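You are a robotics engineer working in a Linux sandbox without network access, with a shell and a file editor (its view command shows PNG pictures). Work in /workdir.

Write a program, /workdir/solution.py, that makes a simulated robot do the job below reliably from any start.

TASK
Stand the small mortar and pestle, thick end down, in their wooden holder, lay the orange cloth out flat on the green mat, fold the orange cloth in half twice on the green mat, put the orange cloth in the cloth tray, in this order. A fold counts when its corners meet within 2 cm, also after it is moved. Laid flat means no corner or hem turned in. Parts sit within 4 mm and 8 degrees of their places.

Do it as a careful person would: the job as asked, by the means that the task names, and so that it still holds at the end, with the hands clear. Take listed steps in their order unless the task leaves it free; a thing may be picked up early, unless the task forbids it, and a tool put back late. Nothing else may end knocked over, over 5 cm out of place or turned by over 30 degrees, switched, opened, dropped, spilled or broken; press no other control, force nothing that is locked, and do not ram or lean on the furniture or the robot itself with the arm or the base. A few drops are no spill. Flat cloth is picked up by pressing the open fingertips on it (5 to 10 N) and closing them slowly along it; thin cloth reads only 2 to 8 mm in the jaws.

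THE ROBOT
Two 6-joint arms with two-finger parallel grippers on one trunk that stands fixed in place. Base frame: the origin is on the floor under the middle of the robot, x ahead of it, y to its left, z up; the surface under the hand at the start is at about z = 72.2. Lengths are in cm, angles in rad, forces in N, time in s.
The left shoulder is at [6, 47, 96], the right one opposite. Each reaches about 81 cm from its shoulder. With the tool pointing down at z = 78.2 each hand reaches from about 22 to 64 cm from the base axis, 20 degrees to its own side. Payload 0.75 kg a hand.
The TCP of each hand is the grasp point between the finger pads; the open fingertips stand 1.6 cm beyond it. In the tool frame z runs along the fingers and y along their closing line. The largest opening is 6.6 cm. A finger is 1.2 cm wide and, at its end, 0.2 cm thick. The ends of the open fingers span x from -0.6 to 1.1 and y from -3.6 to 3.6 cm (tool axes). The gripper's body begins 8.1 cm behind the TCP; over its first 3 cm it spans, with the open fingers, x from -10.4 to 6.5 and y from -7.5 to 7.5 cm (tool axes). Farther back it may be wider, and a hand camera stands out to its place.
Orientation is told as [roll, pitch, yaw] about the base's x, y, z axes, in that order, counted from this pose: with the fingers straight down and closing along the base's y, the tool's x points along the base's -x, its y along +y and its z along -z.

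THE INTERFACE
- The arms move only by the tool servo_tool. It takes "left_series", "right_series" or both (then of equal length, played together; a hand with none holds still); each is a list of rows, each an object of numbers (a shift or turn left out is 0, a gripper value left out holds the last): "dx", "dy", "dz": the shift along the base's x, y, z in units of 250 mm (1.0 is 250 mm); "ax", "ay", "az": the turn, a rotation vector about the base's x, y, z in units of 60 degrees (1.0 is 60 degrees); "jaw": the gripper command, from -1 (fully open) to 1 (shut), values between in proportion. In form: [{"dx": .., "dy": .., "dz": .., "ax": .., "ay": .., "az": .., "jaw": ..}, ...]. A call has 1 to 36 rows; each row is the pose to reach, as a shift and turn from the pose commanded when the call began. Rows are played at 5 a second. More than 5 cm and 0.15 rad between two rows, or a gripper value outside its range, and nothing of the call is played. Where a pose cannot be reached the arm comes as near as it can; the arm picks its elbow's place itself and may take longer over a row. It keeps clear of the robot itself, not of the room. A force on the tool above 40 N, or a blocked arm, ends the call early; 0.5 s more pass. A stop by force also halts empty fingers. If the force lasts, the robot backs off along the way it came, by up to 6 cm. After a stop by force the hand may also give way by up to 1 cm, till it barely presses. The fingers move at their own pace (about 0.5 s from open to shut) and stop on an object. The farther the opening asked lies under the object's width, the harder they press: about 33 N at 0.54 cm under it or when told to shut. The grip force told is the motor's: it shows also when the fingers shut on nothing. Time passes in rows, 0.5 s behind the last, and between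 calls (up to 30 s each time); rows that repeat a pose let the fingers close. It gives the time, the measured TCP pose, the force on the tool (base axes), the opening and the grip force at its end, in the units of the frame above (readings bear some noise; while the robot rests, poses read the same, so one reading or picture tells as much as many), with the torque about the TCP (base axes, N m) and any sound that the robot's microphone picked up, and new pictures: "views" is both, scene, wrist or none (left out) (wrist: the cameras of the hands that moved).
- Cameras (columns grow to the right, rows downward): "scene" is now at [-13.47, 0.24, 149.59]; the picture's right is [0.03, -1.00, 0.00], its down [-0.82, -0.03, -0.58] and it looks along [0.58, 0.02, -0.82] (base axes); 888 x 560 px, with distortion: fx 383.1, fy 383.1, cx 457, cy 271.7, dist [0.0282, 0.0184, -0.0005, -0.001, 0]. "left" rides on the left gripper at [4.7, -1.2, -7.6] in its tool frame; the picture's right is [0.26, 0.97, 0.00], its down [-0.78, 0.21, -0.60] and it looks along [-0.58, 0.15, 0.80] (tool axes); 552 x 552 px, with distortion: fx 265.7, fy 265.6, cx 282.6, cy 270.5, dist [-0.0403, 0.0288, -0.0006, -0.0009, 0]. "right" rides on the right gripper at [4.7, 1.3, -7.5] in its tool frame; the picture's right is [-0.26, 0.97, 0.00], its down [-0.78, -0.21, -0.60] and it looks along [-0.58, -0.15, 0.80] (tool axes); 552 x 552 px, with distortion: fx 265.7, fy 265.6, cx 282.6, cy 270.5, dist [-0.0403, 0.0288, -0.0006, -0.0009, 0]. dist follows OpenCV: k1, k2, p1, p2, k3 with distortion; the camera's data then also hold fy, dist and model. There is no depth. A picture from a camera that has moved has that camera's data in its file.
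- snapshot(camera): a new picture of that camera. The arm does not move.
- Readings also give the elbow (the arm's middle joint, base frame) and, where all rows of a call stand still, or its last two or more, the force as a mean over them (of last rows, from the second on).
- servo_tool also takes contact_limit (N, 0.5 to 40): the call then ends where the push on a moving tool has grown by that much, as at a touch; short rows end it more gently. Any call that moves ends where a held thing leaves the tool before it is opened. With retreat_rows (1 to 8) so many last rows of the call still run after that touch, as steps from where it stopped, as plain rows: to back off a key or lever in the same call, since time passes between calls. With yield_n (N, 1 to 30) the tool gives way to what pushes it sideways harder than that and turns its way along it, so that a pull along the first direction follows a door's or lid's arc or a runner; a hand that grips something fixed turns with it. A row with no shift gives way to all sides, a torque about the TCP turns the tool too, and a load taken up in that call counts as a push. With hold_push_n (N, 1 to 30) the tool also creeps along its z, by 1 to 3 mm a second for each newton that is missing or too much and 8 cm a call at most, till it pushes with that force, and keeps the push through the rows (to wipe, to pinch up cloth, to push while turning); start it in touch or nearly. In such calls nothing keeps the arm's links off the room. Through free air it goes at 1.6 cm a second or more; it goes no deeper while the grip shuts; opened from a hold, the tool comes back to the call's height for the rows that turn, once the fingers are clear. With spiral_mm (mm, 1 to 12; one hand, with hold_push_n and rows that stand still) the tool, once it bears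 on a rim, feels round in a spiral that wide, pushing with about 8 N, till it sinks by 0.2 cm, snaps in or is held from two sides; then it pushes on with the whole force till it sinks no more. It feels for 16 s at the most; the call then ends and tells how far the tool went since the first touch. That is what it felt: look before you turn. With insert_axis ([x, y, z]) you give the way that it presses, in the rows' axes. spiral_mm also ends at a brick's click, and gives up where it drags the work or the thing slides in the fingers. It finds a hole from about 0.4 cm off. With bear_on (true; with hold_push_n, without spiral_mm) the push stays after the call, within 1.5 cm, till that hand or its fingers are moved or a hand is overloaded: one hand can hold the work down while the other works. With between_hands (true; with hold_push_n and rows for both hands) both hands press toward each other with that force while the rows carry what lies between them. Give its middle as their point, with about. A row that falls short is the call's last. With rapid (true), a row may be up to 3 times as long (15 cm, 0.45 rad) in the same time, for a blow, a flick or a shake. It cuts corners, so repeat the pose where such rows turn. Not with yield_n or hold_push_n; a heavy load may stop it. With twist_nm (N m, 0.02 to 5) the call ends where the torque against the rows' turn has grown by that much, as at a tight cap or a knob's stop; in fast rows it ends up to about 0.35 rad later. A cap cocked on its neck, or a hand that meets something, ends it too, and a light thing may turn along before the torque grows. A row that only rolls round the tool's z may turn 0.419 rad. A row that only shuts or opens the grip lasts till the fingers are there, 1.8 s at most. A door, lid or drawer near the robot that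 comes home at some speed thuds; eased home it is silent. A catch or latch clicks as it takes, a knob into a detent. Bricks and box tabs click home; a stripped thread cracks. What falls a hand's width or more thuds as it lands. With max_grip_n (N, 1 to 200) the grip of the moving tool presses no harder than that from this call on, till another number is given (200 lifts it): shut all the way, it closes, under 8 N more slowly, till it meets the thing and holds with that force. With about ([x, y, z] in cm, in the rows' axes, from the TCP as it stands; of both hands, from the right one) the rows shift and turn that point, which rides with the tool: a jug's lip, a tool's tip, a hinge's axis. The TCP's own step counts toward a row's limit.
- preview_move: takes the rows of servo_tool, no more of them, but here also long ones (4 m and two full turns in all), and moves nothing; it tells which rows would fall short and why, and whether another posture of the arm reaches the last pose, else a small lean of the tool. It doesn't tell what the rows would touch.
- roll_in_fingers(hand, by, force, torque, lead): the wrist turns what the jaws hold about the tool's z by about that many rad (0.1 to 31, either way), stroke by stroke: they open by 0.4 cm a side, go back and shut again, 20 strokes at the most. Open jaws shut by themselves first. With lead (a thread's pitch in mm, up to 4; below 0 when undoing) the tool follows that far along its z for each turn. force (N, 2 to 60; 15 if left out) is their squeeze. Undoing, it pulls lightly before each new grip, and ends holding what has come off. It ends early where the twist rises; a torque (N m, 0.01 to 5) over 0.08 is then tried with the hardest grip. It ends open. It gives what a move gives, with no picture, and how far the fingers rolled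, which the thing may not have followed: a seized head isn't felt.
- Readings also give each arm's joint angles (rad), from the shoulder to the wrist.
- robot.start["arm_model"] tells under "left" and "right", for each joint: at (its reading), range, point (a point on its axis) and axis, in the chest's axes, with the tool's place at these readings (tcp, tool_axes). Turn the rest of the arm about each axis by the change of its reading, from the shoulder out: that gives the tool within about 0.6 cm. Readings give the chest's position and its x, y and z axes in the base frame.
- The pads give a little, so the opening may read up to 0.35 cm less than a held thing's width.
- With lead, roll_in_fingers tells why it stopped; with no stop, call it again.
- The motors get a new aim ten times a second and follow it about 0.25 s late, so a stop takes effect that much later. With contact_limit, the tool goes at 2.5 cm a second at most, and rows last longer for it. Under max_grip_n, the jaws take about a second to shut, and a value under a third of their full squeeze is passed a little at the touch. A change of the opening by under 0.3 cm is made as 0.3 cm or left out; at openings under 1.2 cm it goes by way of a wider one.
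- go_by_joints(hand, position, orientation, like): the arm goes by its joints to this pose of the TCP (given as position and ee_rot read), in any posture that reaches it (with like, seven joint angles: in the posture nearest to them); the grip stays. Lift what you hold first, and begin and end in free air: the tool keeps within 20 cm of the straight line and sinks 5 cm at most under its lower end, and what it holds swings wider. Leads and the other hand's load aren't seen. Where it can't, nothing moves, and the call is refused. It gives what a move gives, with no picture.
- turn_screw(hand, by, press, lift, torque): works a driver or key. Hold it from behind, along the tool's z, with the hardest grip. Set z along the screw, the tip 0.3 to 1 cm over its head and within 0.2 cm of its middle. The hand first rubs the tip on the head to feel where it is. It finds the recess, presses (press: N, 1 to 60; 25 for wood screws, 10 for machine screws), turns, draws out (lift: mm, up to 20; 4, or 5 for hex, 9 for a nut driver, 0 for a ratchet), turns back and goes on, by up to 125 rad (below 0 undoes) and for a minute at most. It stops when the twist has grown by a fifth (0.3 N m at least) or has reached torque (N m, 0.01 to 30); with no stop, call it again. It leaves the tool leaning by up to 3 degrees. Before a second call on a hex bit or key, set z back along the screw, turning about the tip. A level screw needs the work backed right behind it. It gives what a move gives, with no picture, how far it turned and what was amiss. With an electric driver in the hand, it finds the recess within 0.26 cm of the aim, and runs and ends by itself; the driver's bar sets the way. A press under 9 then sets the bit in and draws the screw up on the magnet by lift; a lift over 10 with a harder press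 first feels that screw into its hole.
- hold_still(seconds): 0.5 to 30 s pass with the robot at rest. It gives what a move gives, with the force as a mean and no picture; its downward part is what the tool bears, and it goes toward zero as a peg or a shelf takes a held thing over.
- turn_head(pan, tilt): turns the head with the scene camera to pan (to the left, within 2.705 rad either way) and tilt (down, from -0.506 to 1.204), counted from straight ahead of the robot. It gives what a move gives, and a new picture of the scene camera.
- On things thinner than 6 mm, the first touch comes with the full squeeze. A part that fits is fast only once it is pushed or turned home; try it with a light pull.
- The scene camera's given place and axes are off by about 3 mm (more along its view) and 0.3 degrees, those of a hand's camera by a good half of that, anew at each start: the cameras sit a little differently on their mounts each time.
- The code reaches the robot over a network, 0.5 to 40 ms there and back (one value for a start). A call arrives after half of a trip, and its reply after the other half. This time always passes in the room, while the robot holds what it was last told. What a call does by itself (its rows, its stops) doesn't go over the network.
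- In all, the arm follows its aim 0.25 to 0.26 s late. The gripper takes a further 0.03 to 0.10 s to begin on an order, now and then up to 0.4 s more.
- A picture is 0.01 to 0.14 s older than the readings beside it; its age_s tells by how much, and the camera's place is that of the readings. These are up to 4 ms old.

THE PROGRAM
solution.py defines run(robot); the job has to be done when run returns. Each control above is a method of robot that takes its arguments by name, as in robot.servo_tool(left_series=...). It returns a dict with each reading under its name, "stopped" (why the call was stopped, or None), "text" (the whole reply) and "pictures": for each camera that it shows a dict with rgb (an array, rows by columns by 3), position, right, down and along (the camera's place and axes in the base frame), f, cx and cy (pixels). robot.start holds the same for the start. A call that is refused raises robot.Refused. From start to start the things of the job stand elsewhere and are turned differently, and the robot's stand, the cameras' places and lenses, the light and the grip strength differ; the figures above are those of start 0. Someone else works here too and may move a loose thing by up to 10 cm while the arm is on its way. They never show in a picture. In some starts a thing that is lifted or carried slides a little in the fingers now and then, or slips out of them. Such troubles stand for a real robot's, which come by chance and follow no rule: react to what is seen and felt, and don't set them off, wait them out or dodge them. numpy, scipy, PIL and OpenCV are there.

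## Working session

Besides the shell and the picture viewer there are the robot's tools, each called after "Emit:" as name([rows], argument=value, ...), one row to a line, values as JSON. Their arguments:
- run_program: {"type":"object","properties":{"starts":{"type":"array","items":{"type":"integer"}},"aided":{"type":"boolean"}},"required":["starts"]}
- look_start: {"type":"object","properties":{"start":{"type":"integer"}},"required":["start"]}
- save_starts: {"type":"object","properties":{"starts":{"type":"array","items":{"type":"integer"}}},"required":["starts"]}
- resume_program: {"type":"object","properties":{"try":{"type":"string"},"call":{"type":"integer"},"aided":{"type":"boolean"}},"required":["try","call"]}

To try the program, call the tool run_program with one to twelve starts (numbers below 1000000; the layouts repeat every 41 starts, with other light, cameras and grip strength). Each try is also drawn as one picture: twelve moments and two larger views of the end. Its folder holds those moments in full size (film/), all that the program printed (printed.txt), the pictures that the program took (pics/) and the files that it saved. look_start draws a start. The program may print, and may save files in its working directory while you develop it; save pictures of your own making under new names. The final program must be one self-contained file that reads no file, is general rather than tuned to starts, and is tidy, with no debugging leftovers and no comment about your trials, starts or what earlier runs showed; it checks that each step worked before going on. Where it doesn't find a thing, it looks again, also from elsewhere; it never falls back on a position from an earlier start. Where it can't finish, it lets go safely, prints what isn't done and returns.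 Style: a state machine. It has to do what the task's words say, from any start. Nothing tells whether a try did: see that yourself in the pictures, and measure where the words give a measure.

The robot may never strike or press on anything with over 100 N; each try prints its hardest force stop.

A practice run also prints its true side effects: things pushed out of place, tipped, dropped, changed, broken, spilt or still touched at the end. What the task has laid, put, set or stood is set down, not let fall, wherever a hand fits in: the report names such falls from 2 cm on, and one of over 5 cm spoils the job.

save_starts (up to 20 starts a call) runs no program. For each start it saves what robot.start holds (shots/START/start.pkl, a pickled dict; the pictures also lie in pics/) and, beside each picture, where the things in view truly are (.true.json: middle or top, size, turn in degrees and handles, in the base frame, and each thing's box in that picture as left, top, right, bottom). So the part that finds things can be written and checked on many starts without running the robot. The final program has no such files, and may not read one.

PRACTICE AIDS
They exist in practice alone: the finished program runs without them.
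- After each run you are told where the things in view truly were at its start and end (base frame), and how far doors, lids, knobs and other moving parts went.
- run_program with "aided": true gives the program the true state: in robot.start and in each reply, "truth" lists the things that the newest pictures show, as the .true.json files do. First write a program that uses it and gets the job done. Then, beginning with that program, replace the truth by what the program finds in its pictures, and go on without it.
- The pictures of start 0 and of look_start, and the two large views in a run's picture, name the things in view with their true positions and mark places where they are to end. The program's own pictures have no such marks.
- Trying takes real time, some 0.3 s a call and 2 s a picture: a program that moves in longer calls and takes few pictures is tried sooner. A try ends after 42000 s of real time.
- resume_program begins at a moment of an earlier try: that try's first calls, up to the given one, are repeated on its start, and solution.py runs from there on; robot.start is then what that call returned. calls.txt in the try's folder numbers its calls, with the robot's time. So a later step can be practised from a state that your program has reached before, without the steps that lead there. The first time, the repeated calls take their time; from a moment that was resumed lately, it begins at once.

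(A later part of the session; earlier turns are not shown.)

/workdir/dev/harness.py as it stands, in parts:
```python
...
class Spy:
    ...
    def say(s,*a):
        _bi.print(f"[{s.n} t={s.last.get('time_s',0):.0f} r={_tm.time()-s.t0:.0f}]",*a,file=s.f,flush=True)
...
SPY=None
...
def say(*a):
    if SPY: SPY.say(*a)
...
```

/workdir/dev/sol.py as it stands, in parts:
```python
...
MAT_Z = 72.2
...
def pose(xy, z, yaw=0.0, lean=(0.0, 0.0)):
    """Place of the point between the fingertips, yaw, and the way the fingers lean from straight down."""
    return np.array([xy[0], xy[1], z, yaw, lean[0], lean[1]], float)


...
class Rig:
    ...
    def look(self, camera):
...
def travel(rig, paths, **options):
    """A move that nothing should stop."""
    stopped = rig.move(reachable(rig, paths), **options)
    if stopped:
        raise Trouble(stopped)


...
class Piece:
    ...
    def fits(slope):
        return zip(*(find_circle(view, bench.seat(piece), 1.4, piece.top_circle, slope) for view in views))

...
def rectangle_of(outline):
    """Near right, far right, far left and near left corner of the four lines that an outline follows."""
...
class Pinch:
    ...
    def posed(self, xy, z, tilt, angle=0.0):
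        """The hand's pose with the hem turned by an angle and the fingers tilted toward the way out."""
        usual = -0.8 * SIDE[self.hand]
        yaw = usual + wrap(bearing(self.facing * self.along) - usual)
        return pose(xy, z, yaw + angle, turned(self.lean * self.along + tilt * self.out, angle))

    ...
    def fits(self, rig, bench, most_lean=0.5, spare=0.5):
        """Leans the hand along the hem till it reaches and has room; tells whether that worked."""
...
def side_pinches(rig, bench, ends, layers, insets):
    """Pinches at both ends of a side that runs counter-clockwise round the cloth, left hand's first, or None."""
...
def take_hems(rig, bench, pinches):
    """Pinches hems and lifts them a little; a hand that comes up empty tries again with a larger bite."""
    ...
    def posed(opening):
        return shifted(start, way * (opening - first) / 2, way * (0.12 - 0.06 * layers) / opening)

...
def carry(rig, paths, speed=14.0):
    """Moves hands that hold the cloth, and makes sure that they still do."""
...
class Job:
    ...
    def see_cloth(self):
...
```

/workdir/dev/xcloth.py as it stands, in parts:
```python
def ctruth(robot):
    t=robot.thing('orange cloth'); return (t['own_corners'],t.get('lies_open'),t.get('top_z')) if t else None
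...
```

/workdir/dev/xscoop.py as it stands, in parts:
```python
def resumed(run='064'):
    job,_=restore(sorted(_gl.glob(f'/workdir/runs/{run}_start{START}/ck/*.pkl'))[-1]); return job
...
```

```bash
cd /workdir; cat src/50_cloth.py src/60_handle.py
```

```text
# ---------------------------------------------------------------- seeing the cloth

CLOTH_SIDE = 31.2


def warmth(view):
    """How orange each pixel is: below zero on the mat, about zero on grey, and -1 where it is as dark as a finger."""
    red, green, blue = channels(view)
    warm = np.log(red * red / (green * blue)).astype(np.float32)
    vivid = red[(warm > 0.9) & (red > 110)]
    level = np.median(vivid) if len(vivid) > 200 else 180.0
    return np.where((warm < 0) | (red > level * np.interp(warm, (0.5, 1.5), (0.7, 0.4))), np.maximum(warm, -0.9), -1)


def cloth_outline(view, bench, around=None, z=MAT_Z + 0.2):
    """Outline of the largest orange patch on the table, or round one place, as if it lay at the given height."""
    middle, half, step = (bench.mat[:2] + (1, 7), (26, 53), 0.2) if around is None else (around, (8, 8), 0.1)
    grid = grid_round(middle, half, step, z)
    mask = sample(warmth(view), view.pixels(grid)) > np.where(bench.covers("mat", grid, -1.5), 0.15, 0.52)
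    mask &= ~bench.covers("holder", grid, 1.5)
    found = outlines(cv2.morphologyEx(mask.astype(np.uint8), cv2.MORPH_CLOSE, disk(2)), 10 / step ** 2)
    if not found:
        return None
    return resampled(gaussian_filter1d(found[0] * step + grid[0, 0, :2], 1, axis=0, mode="wrap"))


def area_of(outline):
    return cv2.contourArea(outline.astype(np.float32))


def inner_angles(outline, reach=4.0):
    steps = int(reach / OUTLINE_STEP)
    return (bearing(np.roll(outline, steps, 0) - outline) - bearing(np.roll(outline, -steps, 0) - outline)) % (2 * np.pi)


def tips_of(outline):
    """Indices of the outline's pointed places."""
    angles = gaussian_filter1d(inner_angles(outline, 3.0), 1, mode="wrap")
    sharpest = np.min([np.roll(angles, k) for k in range(-8, 9)], 0)
    return np.nonzero((angles <= sharpest) & (angles < 2.6))[0]


def depth_inside(outline, points):
    contour = outline.astype(np.float32)
    return np.array([cv2.pointPolygonTest(contour, point, True) for point in np.asarray(points, float).tolist()])


def places_inside(outline, margin, step):
    low, high = outline.min(0), outline.max(0)
    places = np.mgrid[low[0]:high[0]:step, low[1]:high[1]:step].reshape(2, -1).T
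    return places[depth_inside(outline, places) > margin]


def shading(view, outline):
    """A function that tells how much darker than its level parts the cloth looks in given places."""
    red = channels(view)[0]

    def brightness(places):
        return sample(red, view.pixels(np.insert(places, 2, MAT_Z + 0.2, axis=-1)))

    level = np.percentile(brightness(places_inside(outline, 0.5, 0.8)), 65)
    return lambda places: 1 - brightness(places) / level


def likely_hems(outline, shade):
    """Stretches between tips: how unlike a whole hem, or else a diagonal, each looks, its ends, and the angles there."""
    angles = inner_angles(outline)
    for first, second in product(tips_of(outline), repeat=2):
        ends, at_ends = outline[[first, second]], angles[[first, second]]
        inward, length = left_of(unit(ends[1] - ends[0])), norm(ends[1] - ends[0])
        between = np.roll(outline, -first, 0)[:(second - first) % len(outline) + 1]
        offsets = np.abs((between - ends[0]) @ inward)
        if length > 14 and max(offsets[12], offsets[-13]) < 2.2:
            rounded = np.clip(shade(between[6:-6] + 0.5 * inward).mean() - 0.06, 0, 0.1)
            as_hem = 0.06 * abs(length - CLOTH_SIDE) + 0.2 * max(0, length - CLOTH_SIDE - 1)
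            as_hem += 0.8 * np.abs(at_ends - 1.62).sum() + 0.3 * offsets.max() + 10 * rounded
            yield min(as_hem, 1.8 + 0.1 * max(0, 38 - length) + 0.1 * offsets.max()), ends, at_ends


def rectangle_of(outline):
    """Near right, far right, far left and near left corner of the four lines that an outline follows."""
    angle = wrap(np.radians(cv2.minAreaRect(outline.astype(np.float32))[2]), np.pi / 2)
    lines = []
    for normal in turned(MAT_NORMALS, angle):
        out, along = outline @ normal, outline @ left_of(normal)
        central = np.abs(2 * along - along.max() - along.min()) < 0.8 * np.ptp(along)
        lines.append(fit_line(outline[central & (out > out.max() - 0.3 * np.ptp(out))]))
    return np.array([crossing(lines[i - 1], lines[i]) for i in range(4)])


def side_lengths(corners):
    return norm(np.roll(corners, -1, 0) - corners)


def forward_of(corners):
    return unit(corners[1] + corners[2] - corners[0] - corners[3])


def tucks_of(outline, shade):
    """Where a nearly square cloth is turned in or up: the place that it should reach, the way there, and how far."""
    corners = rectangle_of(outline)
    lengths, middle = side_lengths(corners), corners.mean(0)
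    ways = unit(np.roll(corners, -1, 0) - corners)
    shares = np.linspace(0.05, 0.95, 5)
    hems = [corners[i] + np.outer(shares * lengths[i], ways[i]) for i in range(4)]
    unevenness = [shade(hems[i] + np.arange(0.5, 4, 0.25)[:, None, None] * left_of(ways[i])).std(0).sum() for i in range(4)]
    for i in np.argsort(unevenness)[::-1]:
        missing = CLOTH_SIDE - np.interp(shares, (0, 1), lengths[[i - 1, i - 3]])
        if missing.max() > 1.4:
            out = -left_of(ways[i])
            return [(place + short * out, out, short) for place, short in zip(hems[i], missing) if short > 0.8]
    places = places_inside(outline, 0.5, 0.25)
    dark = places[(shade(places) > 0.21) & (depth_inside(outline, places) < 4)]
    tucks = []
    for corner, depth in zip(corners, depth_inside(outline, corners)):
        near = norm(dark - corner) < 7
        if depth < -1.2 or near.sum() > 6:
            tucks.append((corner, unit(corner - middle), max(1.5, -depth)))
        dark = dark[~near]
    return tucks + [(place, -left_of(way), 1.5) for hem, way in zip(hems, ways) for place in hem[1:-1]
                    if np.sum(norm(dark - place) < 4) > 15]


def tip_near(view, bench, xy):
    """The cloth's tip near a place, seen from close by, or None."""
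    outline = cloth_outline(view, bench, xy)
    tips = [] if outline is None else [i for i in tips_of(outline) if norm(outline[i] - xy) < 4]
    if not tips:
        return None
    angles = inner_angles(outline)
    best = min(tips, key=lambda i: norm(outline[i] - xy) + 2 * angles[i])
    sides = [fit_line(np.roll(outline, -best, 0)[way * np.arange(4, 15)]) for way in (1, -1)]
    sharp = crossing(*sides)
    return sharp if norm(sharp - outline[best]) < 1.0 else outline[best]


# ---------------------------------------------------------------- handling the cloth

LAYER = 0.2
BITE = 2.6
OVERHANG = 0.9
PINCH_FORCE = 5.0
SLIDE_FORCE = 3.0
PRESS_DRIFT = 0.3
EMPTY_WIDTH = 0.06
NEAR_HEM_X = 27.2


class Pinch:
    """A hold on a hem by a tip: one fingertip presses the cloth, and its hem climbs the other as they close."""

    GAP = 0.7
    DRAWN_TO = 2.0

    def __init__(self, hand, tip, along, out, layers, inset):
        self.hand, self.tip, self.along, self.out = hand, tip, along, out
        self.layers, self.bite = layers, BITE
        self.hem = tip + along * inset
        self.lean, self.facing = 0.0, 1

    @property
    def opening(self):
        return self.bite + self.GAP

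    @property
    def spot(self):
        """Where the fingers meet."""
        return self.hem + self.out * (self.GAP - self.DRAWN_TO)

    def posed(self, xy, z, tilt, angle=0.0):
        """The hand's pose with the hem turned by an angle and the fingers tilted toward the way out."""
        usual = -0.8 * SIDE[self.hand]
        yaw = usual + wrap(bearing(self.facing * self.along) - usual)
        return pose(xy, z, yaw + angle, turned(self.lean * self.along + tilt * self.out, angle))

    def closing(self, opening):
        """The pose in which one fingertip is on the table and the other on the pressed cloth."""
        tilt = (0.15 * self.layers - 0.05) / max(opening, 1.5)
        middle = self.spot + self.out * min(opening / 2, self.DRAWN_TO - opening / 2)
        return self.posed(middle, MAT_Z + LAYER + 0.4 * self.lean, -tilt)

    def fits(self, rig, bench, most_lean=0.5, spare=0.5):
        """Leans the hand along the hem till it reaches and has room; tells whether that worked."""
        arm = rig.arms[self.hand]
        least_lean = self.lean if self.lean > 0.1 else -most_lean
        for self.lean in sorted(np.arange(least_lean, most_lean, 0.04), key=lambda lean: abs(lean - self.lean)):
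            poses = [raised(self.closing(opening), -0.3) for opening in (self.opening, self.DRAWN_TO, 0.0)]
            if all(bench.has_room(each, self.opening, spare=spare - 0.5)
                   and arm.can_take(shifted(each, spare * arm.outward(each))) for each in poses):
                return True
        return False

    def aim(self, view, bench):
        """Moves the pinch to where a close picture shows its tip and hem."""
        tip = tip_near(view, bench, self.tip)
        if tip is not None:
            self.tip, self.hem = tip, self.hem + tip - self.tip
        outline = cloth_outline(view, bench, self.hem)
        edge = np.empty((0, 2)) if outline is None else outline - self.hem
        edge = edge[(np.abs(edge @ self.along) < 0.7) & (np.abs(edge @ self.out) < 3)] @ self.out
        if not len(edge):
            raise Trouble("the cloth is not where it was")
        self.hem = self.hem + self.out * edge.max()


def inset_at(angle):
    """How far from a tip of this angle the inner fingertip is still on the cloth."""
    return 1.2 + BITE / np.tan(np.clip(angle, 0.8, np.pi / 2))


def squaring(pair):
    """The turn that brings two pinches abreast of each other."""
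    return -bearing(left_of(pair[0].along))


def side_pinches(rig, bench, ends, layers, insets):
    """Pinches at both ends of a side that runs counter-clockwise round the cloth, left hand's first, or None."""
    way = unit(ends[1] - ends[0])
    for lean, *facings in product((0.05, 0.2, 0.28, 0.36, 0.45), (1, -1), (1, -1)):
        for hands in [HANDS] * int(way[1] < 0.2) + [HANDS[::-1]] * int(way[1] > -0.2):
            pair = sorted((Pinch(hand, tip, along, -left_of(way), layers, inset)
                           for hand, tip, along, inset in zip(hands, ends, (way, -way), insets)),
                          key=lambda pinch: pinch.hand)
            for pinch, facing in zip(pair, facings):
                pinch.facing, pinch.lean = facing, lean
            if all(abs(pinch.closing(0.0)[3] + squaring(pair)) < 2 and pinch.fits(rig, bench) for pinch in pair) \
                    and hands_apart([pinch.closing(0.0) for pinch in pair]):
                return pair
    return None


def astride(rig, bench, hands, places, way, z):
    """A hand and its pose at the first place, with level fingertips that close along a way and suit all places."""
    for lean, hand, half in product(sorted(0.05 * np.arange(-13, 14), key=abs), hands, (0, np.pi)):
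        usual = -0.8 * SIDE[hand]
        yaw = usual + wrap(wrap(bearing(left_of(way)) - usual, np.pi) + half)
        poses = [pose(xy, z + 0.4 * abs(lean), yaw, lean * left_of(way)) for xy in places]
        if all(bench.has_room(each, FULL_OPENING) and rig.arms[hand].can_take(raised(each, -0.5)) for each in poses):
            return hand, poses[0]
    return None, None


def touch_down(rig, starts, opening):
    """Brings the fingertips down on the cloth."""
    far = any(norm((rig.arms[hand].goal - start)[:3]) > 9 for hand, start in starts.items())
    travel(rig, {hand: [backed_off(start, 10)] * far + [raised(start, 3.5)] for hand, start in starts.items()},
           openings=dict.fromkeys(starts, opening))
    rig.move({hand: raised(start, 0.1) for hand, start in starts.items()}, speed=6, touching=True)


def work_fingers(rig, posing, end, force):
    """Closes or spreads pressed fingertips slowly; posing gives each hand's pose for an opening."""
    start = rig.arms[next(iter(posing))].opening
    openings = np.r_[[start] * 3, np.linspace(start, end, int(abs(end - start) / 0.4) + 1), end, end]
    tracks = {}
    for hand, pose_at in posing.items():
        aims = rig.arms[hand].commands([pose_at(each) for each in np.r_[openings[1:], end]], pressing=True)
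        tracks[hand] = [(*aim, each) for aim, each in zip(aims, openings)]
    if rig.play(tracks, hold_push_n=force):
        rig.grip(dict.fromkeys(posing, end), steps=1 + int(end))
    for hand, pose_at in posing.items():
        rig.arms[hand].goal = pose_at(end)


def holds_cloth(rig, hand):
    return rig.arms[hand].opening == 0 and rig.arms[hand].width > EMPTY_WIDTH


def take_hems(rig, bench, pinches):
    """Pinches hems and lifts them a little; a hand that comes up empty tries again with a larger bite."""
    for _ in range(4):
        hovers = {pinch.hand: backed_off(pinch.closing(pinch.opening), 7) for pinch in pinches}
        travel(rig, {hand: [raised(hover, np.clip(rig.arms[hand].goal[2] - hover[2], 0, 5)), hover]
                     for hand, hover in hovers.items()}, openings=dict.fromkeys(hovers, FULL_OPENING))
        for pinch in pinches:
            pinch.aim(rig.look(pinch.hand), bench)
            if not pinch.fits(rig, bench, 0.7, spare=0.0):
                raise Trouble("there is no room to take the cloth")
        touch_down(rig, {pinch.hand: pinch.closing(pinch.opening) for pinch in pinches}, pinches[0].opening)
        work_fingers(rig, {pinch.hand: pinch.closing for pinch in pinches}, 0.0, PINCH_FORCE)
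        for pinch in pinches:
            pinch.hem = pinch.hem + PRESS_DRIFT * pinch.along
        for _ in range(3):
            if not rig.move(reachable(rig, {pinch.hand: raised(pinch.closing(0.0), 2.5) for pinch in pinches}), speed=8):
                break
        pinches = [pinch for pinch in pinches if not holds_cloth(rig, pinch.hand)]
        if not pinches:
            return
        for pinch in pinches:
            pinch.bite += 0.35
    raise Trouble("the fingers do not get hold of the cloth")


def iron(rig, bench, planted, way, layers):
    """Holds the cloth down with one fingertip while the other smooths its top layer along a way, if there is room."""
    first = 1.3
    hands = sorted(HANDS, key=lambda hand: -SIDE[hand] * planted[1])
    hand, start = astride(rig, bench, hands, planted + np.outer((first, FULL_OPENING), way) / 2, way, MAT_Z + layers * LAYER)

    def posed(opening):
        return shifted(start, way * (opening - first) / 2, way * (0.12 - 0.06 * layers) / opening)

    if hand:
        withdraw(rig, [OTHER[hand]])
        touch_down(rig, {hand: posed(first)}, first)
        work_fingers(rig, {hand: posed}, FULL_OPENING, SLIDE_FORCE)
        travel(rig, {hand: raised(rig.arms[hand].goal, 3.5)})


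def carry(rig, paths, speed=14.0):
    """Moves hands that hold the cloth, and makes sure that they still do."""
    paths = reachable(rig, paths)
    for _ in range(3):
        stopped = rig.move(paths, speed=speed)
        if not all(holds_cloth(rig, hand) for hand in paths):
            raise Trouble("the cloth slipped out of the fingers")
        if not stopped:
            return
        hand = next(iter(paths))
        nearest = np.argmin(norm(np.array(paths[hand])[:, :3] - rig.arms[hand].goal[:3]))
        paths = {hand: path[nearest:] for hand, path in paths.items()}
    raise Trouble(stopped)


def left_behind(view, pinch, hand_pose):
    """Whether cloth still lies where a lifted hem has been."""
    steps = np.mgrid[1.5:4:0.2, -2:2:0.2].reshape(2, -1).T
    places = hand_pose[:2] + steps @ [pinch.out, pinch.along]
    seen = sample(warmth(view), view.pixels(np.column_stack([places, [MAT_Z] * len(places)])))
    return np.sum(seen > 0.3) > 0.4 * np.sum(seen > -0.99) + 10


def drop_hems(rig, hands, way):
    """Opens the fingers just above the table and strokes the upright hems over, so that they fall flat."""
    starts = {hand: rig.arms[hand].goal for hand in hands}
    rig.move(reachable(rig, {hand: shifted(start, 0.5 * way) for hand, start in starts.items()}),
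             openings=dict.fromkeys(hands, 1.6))
    rig.move(reachable(rig, {hand: shifted(start, (BITE + 1.4) * way, 0.1 * way) for hand, start in starts.items()}),
             speed=6)


def slip_out(rig, hands, way):
    """Opens the tilted fingers and draws them off the hems, which sink flat."""
    rig.grip(dict.fromkeys(hands, 1.6), steps=2)
    rig.move(reachable(rig, {hand: shifted(rig.arms[hand].goal, 3.5 * way) for hand in hands}), speed=5)


def laying_curve(run, drop):
    """Ways gone and heights left along which a hanging cloth comes down stretched."""
    shares = np.linspace(0, 1, 9)
    return zip(run * shares, drop * (1 - shares ** 1.25) ** 0.8)


def slide(rig, bench, outline, middle, goal, angle):
    """Slides the cloth under two fingertips so that its middle comes to the goal, turned by an angle."""
    spots = places_inside(outline, 2.6, 0.7) - middle
    furthest = bench.mat[0] + MAT_HALF[0] + 1 - norm(outline - middle).max()
    detour = min(0.0, furthest - (middle[0] + goal[0]) / 2) * min(1.0, abs(angle)) * AHEAD
    shares = np.linspace(0, 1, 7)
    middles = middle + np.outer(shares, goal - middle) + np.outer(np.sin(np.pi * shares), detour)

    def path_of(hand, lean, skew):
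        arm = rig.arms[hand]
        way = SIDE[hand] * heading(np.pi / 2 - angle / 2 + skew) + 0.5 * unit(goal - middle) * AHEAD * (abs(angle) < 0.2)
        for spot in spots[np.argsort(0.1 * norm(spots) - spots @ way)]:
            places = np.array([at + turned(spot, share * angle) for at, share in zip(middles, shares)])
            if norm(places - arm.shoulder[:2]).max() < 67 and places[:, 0].min() > DECK_X + 5:
                path = [arm.within_reach(pose(xy, MAT_Z + 2 * LAYER, yaw, lean * arm.outward(xy)))
                        for xy, yaw in zip(places, (shares - 0.5) * angle - 0.8 * SIDE[hand])]
                if all(bench.has_room(each, 0.0) for each in path):
                    return path
        return None

    for lean, skew in product((0.3, 0.55, 0.8), (0.0, 0.9, -0.9)):
        paths = {hand: path_of(hand, lean, skew) for hand in HANDS}
        if all(paths.values()) and all(map(hands_apart, zip(*paths.values()))):
            break
    else:
        raise Trouble("the hands cannot slide the cloth from where it lies")
    shut = dict.fromkeys(HANDS, 0.0)
    touch_down(rig, {hand: path[0] for hand, path in paths.items()}, 0.0)
    rig.grip(shut, steps=2, hold_push_n=SLIDE_FORCE)
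    taut = {hand: [shifted(each, -PRESS_DRIFT * rig.arms[hand].outward(each)) for each in path[1:]]
            for hand, path in paths.items()}
    rig.move(taut, speed=8, touching=True, hold_push_n=SLIDE_FORCE)
    withdraw(rig)


def twirl(rig, middle, goal, angle):
    """Slides the folded cloth to the goal under the right hand's open fingertips, and turns it there."""
    arm = rig.arms["right"]
    yaw, z = bearing(arm.outward(middle)), MAT_Z + 3 * LAYER
    path = reachable(rig, {"right": [pose(middle, z, yaw), pose(goal, z, yaw + 0.2 * angle), pose(goal, z, yaw + angle)]})
    touch_down(rig, {"right": path["right"][0]}, FULL_OPENING)
    rig.grip({"right": FULL_OPENING}, steps=2, hold_push_n=SLIDE_FORCE)
    rig.move(path, speed=8, touching=True, hold_push_n=SLIDE_FORCE)
```

```bash
cd /workdir; cat src/80_job.py
```

```text
# ---------------------------------------------------------------- the job

CALIBRATION_STATIONS = (((28, 2, 100, 0.1, 0.0), (30, 30, 99, -0.7, 0.0)),
                        ((40, 6, 98, -1.7, 0.0), (44, 32, 88, -1.9, 0.0)),
                        ((30, 0, 88, -0.2, 0.3), (28, 30, 87, -0.6, 0.25)))
SEARCH_STATIONS = np.array([(x, y) for y in (37, 12, -12, -37) for x in (-13, -1, 10)], float)
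HEAP_TOP = 80.0
NEARLY_OPEN = 0.86
CREASE_X = 26.0
FOLD_INSET = 2.0


class Job:
    """The state machine: each state is a method that returns the next state."""

    def __init__(self, robot):
        self.rig = Rig(robot)
        self.bench = None
        self.outline = None
        self.laid_along = np.zeros(2)
        self.shade, self.open_share = None, 0.0
        self.spread_from, self.smoothed, self.slid = [], [], False
        self.dice = np.random.default_rng(1)
        self.places = {}

    @property
    def unseated(self):
        return [piece for piece in PIECES if piece not in self.bench.seated]

    def set_up(self):
        """Finds the mat and calibrates both arms on it."""
        rig = self.rig
        withdraw(rig)
        for pan, tilt in ((0.05, 0.85), (0.15, 0.95), (-0.05, 0.75)):
            rig.robot.turn_head(pan=pan, tilt=tilt)
            mat = find_mat(rig.look("scene"))
            if mat is not None:
                break
        else:
            raise Trouble("the mat is not in sight")
        calibration = Calibration(rig, mat)
        for hands in (HANDS, HANDS[::-1]):
            for stations in CALIBRATION_STATIONS:
                goals = {}
                for hand, (x, y, z, yaw, lean) in zip(hands, stations):
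                    xy = x, mat[1] / 2 + y * SIDE[hand]
                    goals[hand] = pose(xy, z, yaw * SIDE[hand], lean * rig.arms[hand].outward(xy))
                travel(rig, goals)
                rig.wait(0.5)
                for hand in HANDS:
                    calibration.add(hand, rig.look(hand))
        if calibration.fit() > 1.0:
            raise Trouble("the hands' pictures of the mat do not agree")
        self.bench = Bench(calibration.mat)
        return self.survey

    def find_fixture(self, name, finder, half, top):
        """Looks for the holder or the tray with the head, and failing that with the right hand."""
        withdraw(self.rig)
        found = finder(self.rig.look("scene"), self.bench)
        for ahead in (-10, 0, 8):
            if found is None:
                travel(self.rig, {"right": pose(self.bench.mat[:2] + (ahead, -30), 96, 0.26)})
                found = finder(self.rig.look("right"), self.bench)
        if found is None:
            raise Trouble(f"the {name} is not in sight")
        self.bench.boxes[name] = (*found, half, top)

    def survey(self):
        """Notes where the holder, the tray and the cloth are."""
        self.find_fixture("holder", find_holder, HOLDER_HALF, HOLDER_TOP)
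        self.find_fixture("tray", find_tray, TRAY_HALF, TRAY_RIM)
        middle, size, angle = cv2.minAreaRect(self.see_cloth().astype(np.float32))
        self.bench.boxes["cloth"] = (middle, np.radians(angle), np.divide(size, 2), HEAP_TOP)
        return self.find_piece

    def note(self, piece, foot, axis):
        self.places[piece] = foot, axis
        self.bench.boxes[piece.name] = piece.box(foot, axis)

    def locate(self, piece):
        """Looks for a piece where it was last, then all over the table, till it has been seen from close by."""
        last = [self.bench.boxes[piece.name][0]] if piece in self.places else []
        for xy in last + list(self.bench.mat[:2] + SEARCH_STATIONS):
            for _ in range(3):
                found = spot_pieces(views_round(self.rig, xy), self.bench, xy)
                for each in found.keys() & self.unseated:
                    self.note(each, *found[each])
                if piece not in found:
                    break
                looked_at, xy = xy, self.bench.boxes[piece.name][0]
                if norm(xy - looked_at) < 3.5:
                    return found[piece]
        raise Trouble(f"the {piece.name} is not in sight")

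    def find_piece(self):
        """Finds the next piece, and the other one so that the fingers can keep clear of it."""
        if not self.unseated:
            return self.judge_cloth
        for other in self.unseated[1:]:
            if other not in self.places:
                self.locate(other)
        foot, axis = self.locate(self.unseated[0])
        handy = axis[2] > 0.99 and foot[1] < RELAY[1] + 5 and not self.bench.covers("holder", foot, 1)
        return self.seat_piece if handy else self.relay_piece

    def take_piece(self, hand, foot, axis):
        """Picks the next piece up and brings it above a place; returns the poses of both ends, or None."""
        rig, bench, piece = self.rig, self.bench, self.unseated[0]
        withdraw(rig, [OTHER[hand]])
        ends = plan_transfer(rig, bench, hand, piece, self.places[piece], (foot, axis))
        if ends:
            pick, put = ends
            put[:3] += tool_axes(put) @ pick_up(rig, bench, hand, piece, self.places[piece], pick)
            del bench.boxes[piece.name]
            try:
                convey(rig, bench, hand, piece, put, put[2] - bench.floor(foot))
            finally:
                self.note(piece, foot + (rig.arms[hand].measured() - put)[:3] * (1, 1, 0), axis)
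        return ends

    def relay_piece(self):
        """Stands the piece on the mat between the hands; a fallen pestle may have to be turned there first."""
        piece = self.unseated[0]
        relay = max((RELAY + (ahead, 0, 0) for ahead in (0, 7, -3)),
                    key=lambda spot: min(7, *(self.bench.gap(other.name, spot) for other in PIECES if other is not piece)))
        hands = sorted(HANDS, key=lambda hand: -SIDE[hand] * self.places[piece][0][1])
        for foot, axis in [(relay, UP)] + [(relay + piece.radius * UP, axis) for axis in [LYING[0], LYING[-2]] * (piece is PESTLE)]:
            for hand in hands:
                ends = self.take_piece(hand, foot, axis)
                if ends:
                    set_down(self.rig, hand, ends[1], 0.0)
                    let_go(self.rig, hand, piece.opening)
                    return self.find_piece
        raise Trouble(f"no hand can take the {piece.name} where it is")

    def see_seat(self, piece, reach):
        """Where the right hand's camera sees a seat, or None if it isn't near where it should be."""
        score, seen = find_circle(self.rig.look("right"), self.bench.seat(piece), reach, self.bench.circle_at(piece))
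        return seen if score > 0.4 + 0.15 * reach else None

    def seat_piece(self):
        rig, bench, piece = self.rig, self.bench, self.unseated[0]
        travel(rig, {"right": lookout("right", bench.seat(piece))})
        seen = self.see_seat(piece, 2.0)
        if seen is None:
            return self.survey
        bench.seat_seen(piece, seen)
        source = self.places[piece]
        ends = self.take_piece("right", bench.seat(piece), UP)
        if not ends:
            return self.relay_piece
        pick, put = ends
        rim = piece.seat_circle[1]
        in_place = self.see_seat(PESTLE if piece is MORTAR else MORTAR, 0.6) is not None
        if in_place and set_down(rig, "right", put, rim) < max(rim - 0.5, 1.7):
            let_go(rig, "right", piece.opening)
            return self.check_seat
        convey(rig, bench, "right", piece, pick, pick[2] - source[0][2])
        set_down(rig, "right", pick, 0.0)
        let_go(rig, "right", piece.opening)
        self.note(piece, *source)
        return self.find_piece

    def check_seat(self):
        piece = self.unseated[0]
        seen = seated_at(views_round(self.rig, self.bench.seat(piece)), self.bench, piece)
        if seen is not None:
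            self.bench.seat_seen(piece, seen)
            self.bench.seated.add(piece)
        return self.find_piece

    def see_cloth(self):
        withdraw(self.rig)
        view = self.rig.look("scene")
        self.outline = cloth_outline(view, self.bench)
        if self.outline is None:
            raise Trouble("the cloth is not in sight")
        self.shade = shading(view, self.outline)
        self.open_share = area_of(self.outline) / CLOTH_SIDE ** 2
        return self.outline

    def lane(self, aside=3.5):
        """The y on which the cloth is laid and folded: on the mat, and near the robot's middle."""
        return np.clip(0.0, self.bench.mat[1] - aside, self.bench.mat[1] + aside)

    def judge_cloth(self):
        """Chooses the next step toward a flat cloth; one that brings no gain gives way to a more thorough one."""
        self.see_cloth()
        if self.open_share > NEARLY_OPEN:
            if not tucks_of(self.outline, self.shade):
                return self.centre_on_mat
            if not self.smoothed or self.smoothed[-1] < min(0.96, self.open_share - 0.015):
                return self.smooth
        stuck = len(self.spread_from) > 2 and self.open_share < min(NEARLY_OPEN, self.spread_from[-2] + 0.05)
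        return self.spread if self.laid_along.any() and len(self.spread_from) < 8 and not stuck else self.draw_out

    def draw_out(self):
        """Takes the cloth by the tip that is most likely one of its corners."""
        rig, bench, outline = self.rig, self.bench, self.outline
        angles, middle = inner_angles(outline), outline.mean(0)
        choices = []
        for i, way, hand in product(tips_of(outline), (1, -1), HANDS):
            along = unit(outline[(i + 16 * way) % len(outline)] - outline[i])
            pinch = Pinch(hand, outline[i], along, -way * left_of(along), 1, inset_at(angles[i]))
            if abs(pinch.closing(0.0)[3] + 0.6 * SIDE[hand]) < 2.4 and pinch.fits(rig, bench):
                trailing = norm(outline[i] - middle - 20 * self.laid_along)
                choices.append((4 * abs(angles[i] - 1.4) - trailing + 6 * abs(pinch.lean) + 25 * (hand == "right")
                                + self.dice.uniform(0, 2), pinch))
        if not choices:
            raise Trouble("no tip of the cloth is within reach")
        take_hems(rig, bench, [min(choices, key=lambda choice: choice[0])[1]])
        return self.lay_from_tip

    def lay_from_tip(self):
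        """Hangs the cloth from one hand and draws it out to the left across the mat, so that a corner trails."""
        rig = self.rig
        hand = next(hand for hand in HANDS if holds_cloth(rig, hand))
        now = rig.arms[hand].goal
        yaw, run = (-0.3, 45) if hand == "left" else (0.0, 24)
        way = left_of(heading(yaw))
        start = np.array([36.0, max(self.bench.mat[1] - 17, -13.0)])
        above = (now[:2] + start) / 2
        carry(rig, {hand: pose(0.6 * now[:2] + 0.4 * above, max(now[2], 95), yaw)})
        carry(rig, {hand: [pose(above, 114, yaw), pose(start, 114, yaw)]}, speed=18)
        carry(rig, {hand: [pose(start + gone * way, MAT_Z + 1.2 + left, yaw) for gone, left in laying_curve(run, 38)]})
        drop_hems(rig, [hand], way)
        self.laid_along, self.spread_from, self.smoothed = way, [], []
        return self.judge_cloth

    def sides_to_take(self):
        """Ends and end angles of the sides to hang the cloth from, the most promising first."""
        if self.open_share > NEARLY_OPEN:
            corners = rectangle_of(self.outline)
            tucks = tucks_of(self.outline, self.shade)
            worst = max(tucks, key=lambda tuck: tuck[2])[0] if tucks else corners.mean(0)
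            sides = [(0.1 * norm(corners[[i - 1, i]] - worst).min(), corners[[i - 1, i]], np.full(2, 1.3)) for i in range(4)]
        else:
            sides = [(doubt + 2 * max(0.0, left_of(unit(ends[0] - ends[1])) @ self.laid_along - 0.4), ends, angles)
                     for doubt, ends, angles in likely_hems(self.outline, self.shade)]
        sides.sort(key=lambda side: side[0] + 0.01 * side[1][:, 0].mean() + self.dice.uniform(0, 0.1))
        return [side[1:] for side in sides[:5]]

    def spread(self):
        """Takes the cloth by both ends of a side."""
        rig, bench = self.rig, self.bench
        for ends, angles in self.sides_to_take():
            plans = (side_pinches(rig, bench, ends, 1, inset_at(angles) + more) for more in product((0, 2.3), repeat=2))
            self.pinches = next(filter(None, plans), None)
            if self.pinches:
                self.spread_from.append(self.open_share)
                self.smoothed, self.slid = [], 0
                take_hems(rig, bench, self.pinches)
                return self.lay_from_side
            if self.slid < (self.open_share > 0.62) + (self.open_share > NEARLY_OPEN):
                self.slid += 1
                middle, angle = self.outline.mean(0), wrap(-np.pi / 2 - bearing(ends[1] - ends[0]))
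                goal = (NEAR_HEM_X + 1, self.lane(2)) - turned(ends.mean(0) - middle, angle)
                slide(rig, bench, self.outline, middle, goal, angle)
                self.see_cloth()
                self.laid_along = turned(self.laid_along, angle)
                return self.spread
        return self.draw_out

    def lay_from_side(self):
        """Hangs the cloth from both hands and lays it ahead on the mat; one that turns out short is laid nearer."""
        rig, bench, pinches = self.rig, self.bench, self.pinches
        angle = squaring(pinches)
        middle = (pinches[0].spot + pinches[1].spot) / 2
        forward = np.sign(turned(pinches[0].out, angle)[0])

        def through(stations):
            return {pinch.hand: [pinch.posed(xy + turned(pinch.spot - middle, share * angle), z, lean * forward, share * angle)
                                 for xy, z, lean, share in stations] for pinch in pinches}

        def laying(end_x):
            return [(start + (gone, 0), MAT_Z + 1.1 + left, 0.008 * gone, 1) for gone, left in laying_curve(end_x - start[0], 27)]

        lane = np.clip(-12, bench.mat[1] - 15, bench.mat[1] - 11) + norm(pinches[1].spot - middle)
        centre = np.array([36.0, lane])
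        start = np.array([max(21.0, bench.mat[0] - MAT_HALF[0] + 1), lane])
        end_x = min(bench.mat[0] + MAT_HALF[0], NEAR_HEM_X + CLOTH_SIDE) - OVERHANG - 0.5
        carry(rig, through([(middle + share * (centre - middle), 80 + 26 * share ** 0.7, 0, share)
                            for share in (0.1, 0.4, 0.7, 1.0)] + [(start, 104, 0, 1)]))
        carry(rig, through(laying(end_x)))
        outline = cloth_outline(rig.look("scene"), bench)
        spare = 0.0 if outline is None else min(outline[:, 0].min() - NEAR_HEM_X - 1, 14.0)
        if spare > 3:
            carry(rig, through(laying(end_x)[::-2]), speed=18)
            carry(rig, through(laying(end_x - spare)))
        drop_hems(rig, HANDS, AHEAD)
        self.laid_along = AHEAD
        return self.judge_cloth

    def smooth(self):
        """Strokes the corners and hems that are turned in outward, with the cloth where the hands have room."""
        self.smoothed.append(self.open_share)
        self.line_up(1.2)
        for end, way, depth in tucks_of(self.outline, self.shade):
            behind = max(2 * depth + 2.0, 6.0)
            for back in np.linspace(behind, 6.0, 1 + int(np.ceil((behind - 6.4) / 3.5))):
                iron(self.rig, self.bench, end - back * way, way, 1)
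        return self.judge_cloth

    def line_up(self, leeway):
        """Slides the flat or once folded cloth till it runs ahead from a near side where the hands have room."""
        for _ in range(4):
            corners = rectangle_of(self.outline)
            lengths, angle = side_lengths(corners), -bearing(forward_of(corners))
            if lengths[0] < 0.7 * lengths[1]:
                angle += np.pi / 2
            folded = lengths.min() < 0.7 * lengths.max()
            goal = np.array([NEAR_HEM_X + (lengths.max() if folded else lengths[0]) / 2, self.lane(4 if folded else 2)])
            if -0.9 < corners[:, 0].min() - NEAR_HEM_X < leeway and abs(angle) < 0.12 and abs(corners.mean(0) - goal)[1] < 3:
                return corners
            slide(self.rig, self.bench, self.outline, corners.mean(0), goal, angle)
            self.see_cloth()
        raise Trouble("the cloth does not slide into place")

    def centre_on_mat(self):
        """Makes sure that all of the flat cloth lies on the mat."""
        corners = rectangle_of(self.outline)
        if not self.bench.covers("mat", corners, -0.3).all():
            goal = np.array([self.bench.mat[0] + MAT_HALF[0] - CLOTH_SIDE / 2 - 1.5, self.lane(2)])
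            middle = corners[1:3].mean(0) - forward_of(corners) * CLOTH_SIDE / 2
            slide(self.rig, self.bench, self.outline, middle, goal, -bearing(forward_of(corners)))
            self.see_cloth()
            return self.centre_on_mat
        return self.fold_once

    def fold(self, layers):
        """Lifts the near hem, draws the cloth in by it, and takes it over to the far hem."""
        rig, bench = self.rig, self.bench
        corners = self.line_up(4.0)
        ahead = forward_of(corners)
        pinches = side_pinches(rig, bench, corners[[3, 0]], layers, [FOLD_INSET] * 2)
        if pinches is None:
            raise Trouble("the near hem is out of reach")
        take_hems(rig, bench, pinches)
        back = (pinches[0].spot[0] + pinches[1].spot[0]) / 2 - CREASE_X
        creases = np.array([pinch.spot - back * ahead for pinch in pinches])

        def through(stations):
            return {pinch.hand: [pinch.posed(crease + ahead * gone, MAT_Z + layers * LAYER + height, tilt)
                                 for gone, height, tilt in stations] for pinch, crease in zip(pinches, creases)}

        if layers > 1:
            carry(rig, through([(back + 4, 5.0, 0.0)]), speed=8)
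            rig.look("scene")
        probe(rig)
        carry(rig, through([(back - 1, 8.0, -0.1), (-2.5 - layers, 18.0, -0.1), (0.0, 13.5, -0.25)]), speed=10)
        expected = [pinch.tip + (CLOTH_SIDE / 2 - back + 1.3) * ahead for pinch in pinches]
        seen = [tip_near(rig.look(pinch.hand), bench, place) for pinch, place in zip(pinches, expected)]
        misses = np.array([tip - place for tip, place in zip(seen, expected) if tip is not None])
        if not len(misses):
            raise Trouble("the far corners are not in sight")
        aside = (misses[0] if layers > 1 else misses.mean(0)) @ left_of(ahead)
        creases += aside * left_of(ahead) + np.outer(misses @ ahead, ahead)
        carry(rig, through([(4.0, 10.3, 0.15), (9.0, 5.8, 0.6), (12.9, 2.8, 0.8)]), speed=10)
        rig.settle(HANDS, 0.25)
        for pinch in pinches:
            rig.look(pinch.hand)
        slip_out(rig, HANDS, ahead)
        for pinch in pinches:
            rig.look(pinch.hand)

    def fold_once(self):
        self.fold(1)
        self.see_cloth()
        return self.fold_again

    def fold_again(self):
        self.fold(2)
        corners = rectangle_of(self.see_cloth())
        ahead = forward_of(corners)
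        iron(self.rig, self.bench, corners[2] - 7.5 * ahead - 2 * left_of(ahead), ahead, 2)
        self.see_cloth()
        return self.put_in_tray

    def put_in_tray(self):
        """Turns the packet's fold toward the tray and draws the packet over the rim by it."""
        rig, bench = self.rig, self.bench
        tray, _, half, rim = bench.boxes["tray"]
        corners = rectangle_of(self.outline)
        twirl(rig, corners.mean(0), np.array([min(tray[0], 41.0), min(-1.0, tray[1] + half[1] + 14)]),
              np.pi / 2 + 0.15 - bearing(forward_of(corners)))
        corners = rectangle_of(self.see_cloth())
        along = unit(corners[1] - corners[0])
        _, start = astride(rig, bench, ["right"], [corners[:2].mean(0) + left_of(along)], along, MAT_Z + 2 * LAYER)
        touch_down(rig, {"right": start}, FULL_OPENING)
        work_fingers(rig, {"right": lambda opening: start}, 0.0, 6.0)
        rig.look("right")

        def at(aside, z):
            return pose(tray + (0, aside), z, start[3] - bearing(along))

        carry(rig, {"right": [start + pose(-left_of(along), 2.1), at(half[1] + 3, rim + 2)]}, speed=8)
        carry(rig, {"right": [at(-4.5, rim + 1.5), at(-6.5, rim + 0.5), at(-6.5, TRAY_FLOOR + 0.9)]}, speed=8)
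        work_fingers(rig, {"right": lambda opening: at(-6.5, TRAY_FLOOR + 0.6)}, FULL_OPENING, SLIDE_FORCE)
        self.see_cloth()
        return None
```

```bash
cd /workdir; cat src/30_bench.py; cat dev/e29.py dev/e22.py dev/e28.py dev/xjob.py dev/xscoop.py dev/t2.py dev/build.sh
```

```text
# ---------------------------------------------------------------- room for the hands

def hand_points(hand_pose, opening):
    """Points on the outside of a hand: fingers, rail, camera and the bracket opposite it."""
    half = opening / 2
    side = [(x, half + 0.3, 1.6) for x in (-0.5, 1.1)] + [(x, half + 0.9, -1.0) for x in (-1.0, 1.3)]
    side += [(x, half + 2.2, -7.0) for x in (-1.5, 1.5)] + [(x, 7.5, z) for x in (-2, 2) for z in (-8.1, -10)]
    side += [(6.5, 3, -8.1), (5.5, 3, -6.8), (6.5, 3, -12), (-10.4, 2.5, -9), (-10.4, 2.5, -13), (-6, 2.5, -9)]
    points = np.vstack([side, np.array(side) * (1, -1, 1)])
    return hand_pose[:3] + (points - FINGERTIP) @ tool_axes(hand_pose).T


def hands_apart(poses):
    first, second = (hand_points(hand_pose, FULL_OPENING) for hand_pose in poses)
    return norm(first[:, None] - second).min() > 4.5 and (first.mean(0) - second.mean(0))[:2] @ (poses[0] - poses[1])[:2] > 0


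class Bench:
    """What is known to stand on the table, as boxes of middle, yaw, half sizes and top."""

    def __init__(self, mat):
        self.mat = mat
        self.boxes = {"mat": (mat[:2], mat[2], MAT_HALF, 0.0)}
        self.seated = set()

    def gap(self, name, xy):
        """How far places lie outside a thing's box."""
        if name not in self.boxes:
            return np.full(np.shape(xy)[:-1], np.inf)
        middle, yaw, half, _ = self.boxes[name]
        return (np.abs(turned(np.asarray(xy)[..., :2] - middle, -yaw)) - half).max(-1)

    def covers(self, name, xy, margin):
        return self.gap(name, xy) < margin

    def floor(self, xy):
        """The height at which things stand in these places."""
        height = np.where(self.covers("mat", xy, 0), MAT_Z, TABLE_Z)
        for name, level in (("holder", HOLDER_FLOOR), ("tray", TRAY_FLOOR)):
            height = np.where(self.covers(name, xy, 0), level, height)
        return height

    def seat(self, piece):
        """Where the foot of a piece stands in the holder."""
        middle, yaw = self.boxes["holder"][:2]
        return np.r_[middle + piece.seat_offset * heading(yaw), HOLDER_FLOOR]

    def circle_at(self, piece):
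        """The circle that shows at a piece's seat."""
        return piece.top_circle if piece in self.seated else piece.seat_circle

    def seat_seen(self, piece, xy):
        middle, *rest = self.boxes["holder"]
        self.boxes["holder"] = (middle + xy - self.seat(piece)[:2], *rest)

    def skyline(self, places, margin):
        """Heights along a way that clear everything near it, with one rise and one fall."""
        tops = np.max([self.covers(name, places, margin) * box[3] for name, box in self.boxes.items()], 0, initial=MAT_Z)
        return np.minimum(np.maximum.accumulate(tops), np.maximum.accumulate(tops[::-1])[::-1])

    def has_room(self, hand_pose, opening, ignoring=("cloth",), spare=0.0):
        points = hand_points(hand_pose, opening)
        x, _, z = points.T
        blocked = (x < DECK_X + spare) & (z < DECK_Z)
        blocked |= x > self.mat[0] + MAT_HALF[0] + np.where(z < MAT_Z + 4, 4, 6.5) - spare
        blocked |= (z < MAT_Z + 1.5) & (norm(points - hand_pose[:3]) > 7)
        for name, box in self.boxes.items():
            if name not in ignoring:
                blocked |= self.covers(name, points, 0.7 + spare) & (z < box[3] + 0.7)
        return not blocked.any()


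def parked(hand):
    return pose((28, 44 * SIDE[hand]), 98, -0.3 * SIDE[hand])


def reachable(rig, paths):
    return {hand: [rig.arms[hand].within_reach(each) for each in np.atleast_2d(path)] for hand, path in paths.items()}


def travel(rig, paths, **options):
    """A move that nothing should stop."""
    stopped = rig.move(reachable(rig, paths), **options)
    if stopped:
        raise Trouble(stopped)


def withdraw(rig, hands=HANDS):
    """Takes open hands up and out of the scene camera's view."""
    paths = {}
    for hand in hands:
        now = rig.arms[hand].goal
        if norm(now - parked(hand)) > 0.5:
            paths[hand] = [backed_off(now, np.clip(82 - now[2], 0, 9)), parked(hand)]
    if paths:
        travel(rig, paths)


def main(robot):
    job=resumed(); rig,bench=job.rig,job.bench
    c=rectangle_of(job.see_cloth())
    l,p=side_pinches(rig,bench,c[[3,0]],2,[2,1.5])
    take_hems(rig,bench,[p])
    xy=l.tip+(0,0); travel(rig,{'left':[pose(xy+(-1,9),84,-1.3,(0.15,-0.6)),pose(xy+(-1,2.5),75.5,-1.3,(0.2,-0.75))]})
    for f,h,t in ((0.5,3,-0.3),(1,5,-0.4),(2,7,-0.4),(3,9,-0.4),(4,11,-0.4),(5,13,-0.4)):
        carry(rig,{'right':p.posed(p.spot-f*p.out,MAT_Z+h,t)}); rig.look('left'); say(h,ctruth(SPY))
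def drive(robot,job,state,rounds=9,until=()):
    n=0; nc=0
    for k in range(80):
        if state is None: break
        name=state.__name__
        checkpoint((job,name),name)
        nc+=name in('draw_out','spread')
        if nc>rounds or name in until: break
        try: state=state()
        except (Trouble,robot.Refused) as e:
            say('TROUBLE',e); n+=1; job.rig.look('scene')
            if n>5 or name in('fold_again','put_in_tray'): break
            held=[h for h in HANDS if holds_cloth(job.rig,h)][:1]*(not job.unseated and name!='lay_from_tip')
            free=[h for h in HANDS if h not in held]
            job.rig.grip(dict.fromkeys(free,FULL_OPENING),steps=3)
            if held: withdraw(job.rig,free)
            state=job.survey if job.unseated else job.lay_from_tip if held else job.judge_cloth
def main(robot):
    job=Job(robot); drive(robot,job,job.set_up)
def main(robot):
    job=resumed('064' if START>40 else '058'); job.see_cloth()
    drive(robot,job,job.fold_once if job.open_share>0.8 else job.fold_again if job.open_share>0.4 else job.put_in_tray,until=('judge_cloth',))
import functools as _ft
def _short(x):
    if isinstance(x,np.ndarray): return x.round(2).ravel().tolist() if x.size<13 else f'<{len(x)}>'
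    if isinstance(x,(list,tuple)): return [_short(y) for y in x] if len(x)<9 else '..'
    if isinstance(x,Piece): return x.name
    if isinstance(x,dict): return {_short(k):_short(y) for k,y in x.items()}
    if isinstance(x,(float,np.floating)): return round(float(x),2)
    if isinstance(x,Pinch): return ('P',x.hand[0],_short(x.spot),_short(x.out),_short(x.lean),x.facing)
    if isinstance(x,(Rig,Bench,View,Job)): return ''
    return getattr(x,'__name__',x)
def _watch(name,after=None):
    f=globals()[name]
    def g(*a,**k):
        r=f(*a,**k); say(' ',name,*[_short(x) for x in a if not isinstance(x,dict)],'->',_short(r),after(a) if after else ''); return r
    globals()[name]=g
_ws=lambda a:[x.width for x in a[0].arms.values()]
def _rel(rig,hand):
    t=ctruth(SPY)
    if not t: return None
    m=rig.arms[hand].measured(); d=np.array(t[0])-m[:3]; i=np.argmin(norm(d))
    return (int(i),(d[i]@tool_axes(m)).round(1).tolist()) if norm(d[i])<8 else None
_rels=lambda a:[(h[0],a[0].arms[h].width,_rel(a[0],h)) for h in a[1]]
_watch('tip_near'); _watch('slip_out',lambda a:ctruth(SPY)); _watch('left_behind'); _watch('twirl'); _watch('iron'); _watch('slide'); _watch('take_hems'); _watch('carry',_rels)
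_watch('work_fingers',lambda a:(_rels(a),[round(p.__self__.bite,2) for p in a[1].values() if hasattr(p,'__self__')]))
_see=Job.see_cloth
def _see2(self,*a,**k):
    o=_see(self,*a,**k); m=''
    try: c=rectangle_of(o); m=_short([side_lengths(c),depth_inside(o,c)])
    except Exception: pass
    say('LOOK',round(area_of(o)),m,ctruth(SPY)); return o
Job.see_cloth=_see2
_watch('tucks_of')
def probe(rig):
    for n in (8,3,200):
        rig.grip(dict.fromkeys(HANDS,0.0),steps=4,max_grip_n=n); say('probe',n,_ws([rig]))
def pairs(c):
    c=np.array(c); o=np.argsort(c[:,2],kind='stable'); out=[]
    for i in o:
        j=next(j for j in o if norm(c[i]-c[j])<9)
        if j!=i: out.append((int(i),int(j),*(c[i]-c[j]).round(1).tolist()))
    return out,round(float(max(norm(a-b) for a in c for b in c if norm(a-b)<9)),1)
def _see3(self):
    o=_see2(self); t=ctruth(SPY)
    if t and t[1]<0.6: say('PAIRS',*pairs(t[0]))
    return o
Job.see_cloth=_see3
def resumed(run='064'):
    job,_=restore(sorted(_gl.glob(f'/workdir/runs/{run}_start{START}/ck/*.pkl'))[-1]); return job
def step_fingers(rig,hand,pose_at,openings,force,watch):
    arm=rig.arms[hand]
    for i,o in enumerate(openings):
        n=4 if i==0 else 2
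        aims=arm.commands([pose_at(o)]*n,pressing=True)
        rig.play({hand:[(*a,o) for a in aims]},hold_push_n=force,bear_on=True)
        arm.goal=pose_at(o); rig.look(watch); m=arm.measured(); d=(np.array(ctruth(SPY)[0])-m[:3]); d=d[norm(d)<8]
        say('step',round(o,2),arm.width,_short(m[:3]),_short(arm.force),_short(d))
def observe(rig,xy):
    travel(rig,{'left':[pose(xy+(0,9),84,-1.57,(0,-0.6)),pose(xy+(0,5.5),75,-1.57,(0,-0.8))]})
from vw import *
mont([np.ascontiguousarray(shown(v)[::-1,::-1][200:552]) for v in views(*sys.argv[1].split(':'))],cols=3)
#!/bin/bash
# build.sh [experiment files...]: development solution.py
cd /workdir; cat src/*.py dev/harness.py "$@" > solution.py; cat src/*.py > dev/sol.py; python3 -m py_compile solution.py; date
```

```bash
cd /workdir; cat > dev/e29.py <<'E'
def main(robot):
    job=resumed(); rig,bench=job.rig,job.bench
    c=rectangle_of(job.see_cloth())
    l,p=side_pinches(rig,bench,c[[3,0]],2,[2,1.5])
    p.facing,p.lean=1,0.0; say(p.fits(rig,bench),p.lean)
    take_hems(rig,bench,[p])
    xy=l.tip+(0,0); travel(rig,{'left':[pose(xy+(-1,12),84,-1.3,(0.15,-0.6)),pose(xy+(-1,4.5),75.5,-1.3,(0.2,-0.75))]})
    for f,h,t in ((0.5,3,-0.3),(2,5,-0.3),(4,7,-0.3),(6,9,-0.3),(8,11,-0.2),(10,13,-0.1)):
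        carry(rig,{'right':p.posed(p.spot-f*p.out,MAT_Z+h,t)}); rig.look('left'); rig.look('scene'); say(h,ctruth(SPY))
E
dev/build.sh dev/xcloth.py dev/xjob.py dev/xscoop.py dev/e29.py; cat dev/xcloth.py | head -40; cat dev/vw.py
```

```text
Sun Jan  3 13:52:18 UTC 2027
def ctruth(robot):
    t=robot.thing('orange cloth'); return (t['own_corners'],t.get('lies_open'),t.get('top_z')) if t else None
def make_bench(mat):
    b=Bench(mat)
    b.boxes['tray']=(mat[:2]+(3.5,-32.5),0,(10.3,10.5),74.5)
    b.boxes['holder']=(mat[:2]+(-13.5,-31.5),0,(4,8.5),80)
    return b
START=int(_os.getcwd().split('start')[-1].split('_')[0])
RUN=int(_os.path.basename(_os.getcwd())[:3])
import sys,pickle,glob,os
sys.path.insert(0,'/workdir/dev')
from sol import *
import sol
from mont import mont
np.set_printoptions(precision=2, suppress=True, linewidth=200)
def load(f):
    d=pickle.load(open(f,'rb')); v=View.__new__(View); v.__dict__.update(d)
    v.rgb=np.ascontiguousarray(cv2.imdecode(d['rgb'],1)[...,::-1]); v.name=f.split('runs/')[-1].replace('/v/',' ').replace('.pkl','').replace('start','s'); return v
def views(run,pat='*'): return [load(f) for f in sorted(glob.glob(f'/workdir/runs/{run}/v/{pat}.pkl'))]
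def thing(v,name): return next((t for t in (v.truth or []) if name in t['name']),None)
def pt(u): return tuple(int(round(float(a))) for a in np.clip(u,-5000,5000))
def shown(v,im=None,mark=True):
    im=v.rgb.copy() if im is None else im
    t=thing(v,'orange cloth')
    if t and mark:
        for i,u in enumerate(v.pixels(t['own_corners'])): cv2.circle(im,pt(u),2 if v.tool is None else 4,[(255,0,0),(0,0,255),(255,255,255),(255,0,255)][i],1)
    if v.tool is None:
        c=v.pixels([40,0,84]); r=v.focal[0]*0.42
        im=cv2.getRectSubPix(im,(int(2*r),int(2*r)),tuple(map(float,c))); im=cv2.resize(im,(552,552),interpolation=cv2.INTER_CUBIC)
    cv2.putText(im,v.name,(4,540),0,0.7,(255,255,0),2); return im
class _U(pickle.Unpickler):
    def persistent_load(s,k): return None if k in('SPY','NOTHING') else getattr(sol,k)
def ck(run,n): return _U(open(glob.glob(f'/workdir/runs/{run}/ck/{n:03d}.pkl')[0],'rb')).load()
if __name__=='__main__':
    cols,size=int(sys.argv[1]),int(sys.argv[2])
    vs=[v for a in sys.argv[3:] for v in views(*a.split(':'))]
    mont([shown(v) for v in vs],cols=cols,size=(size,size))
```

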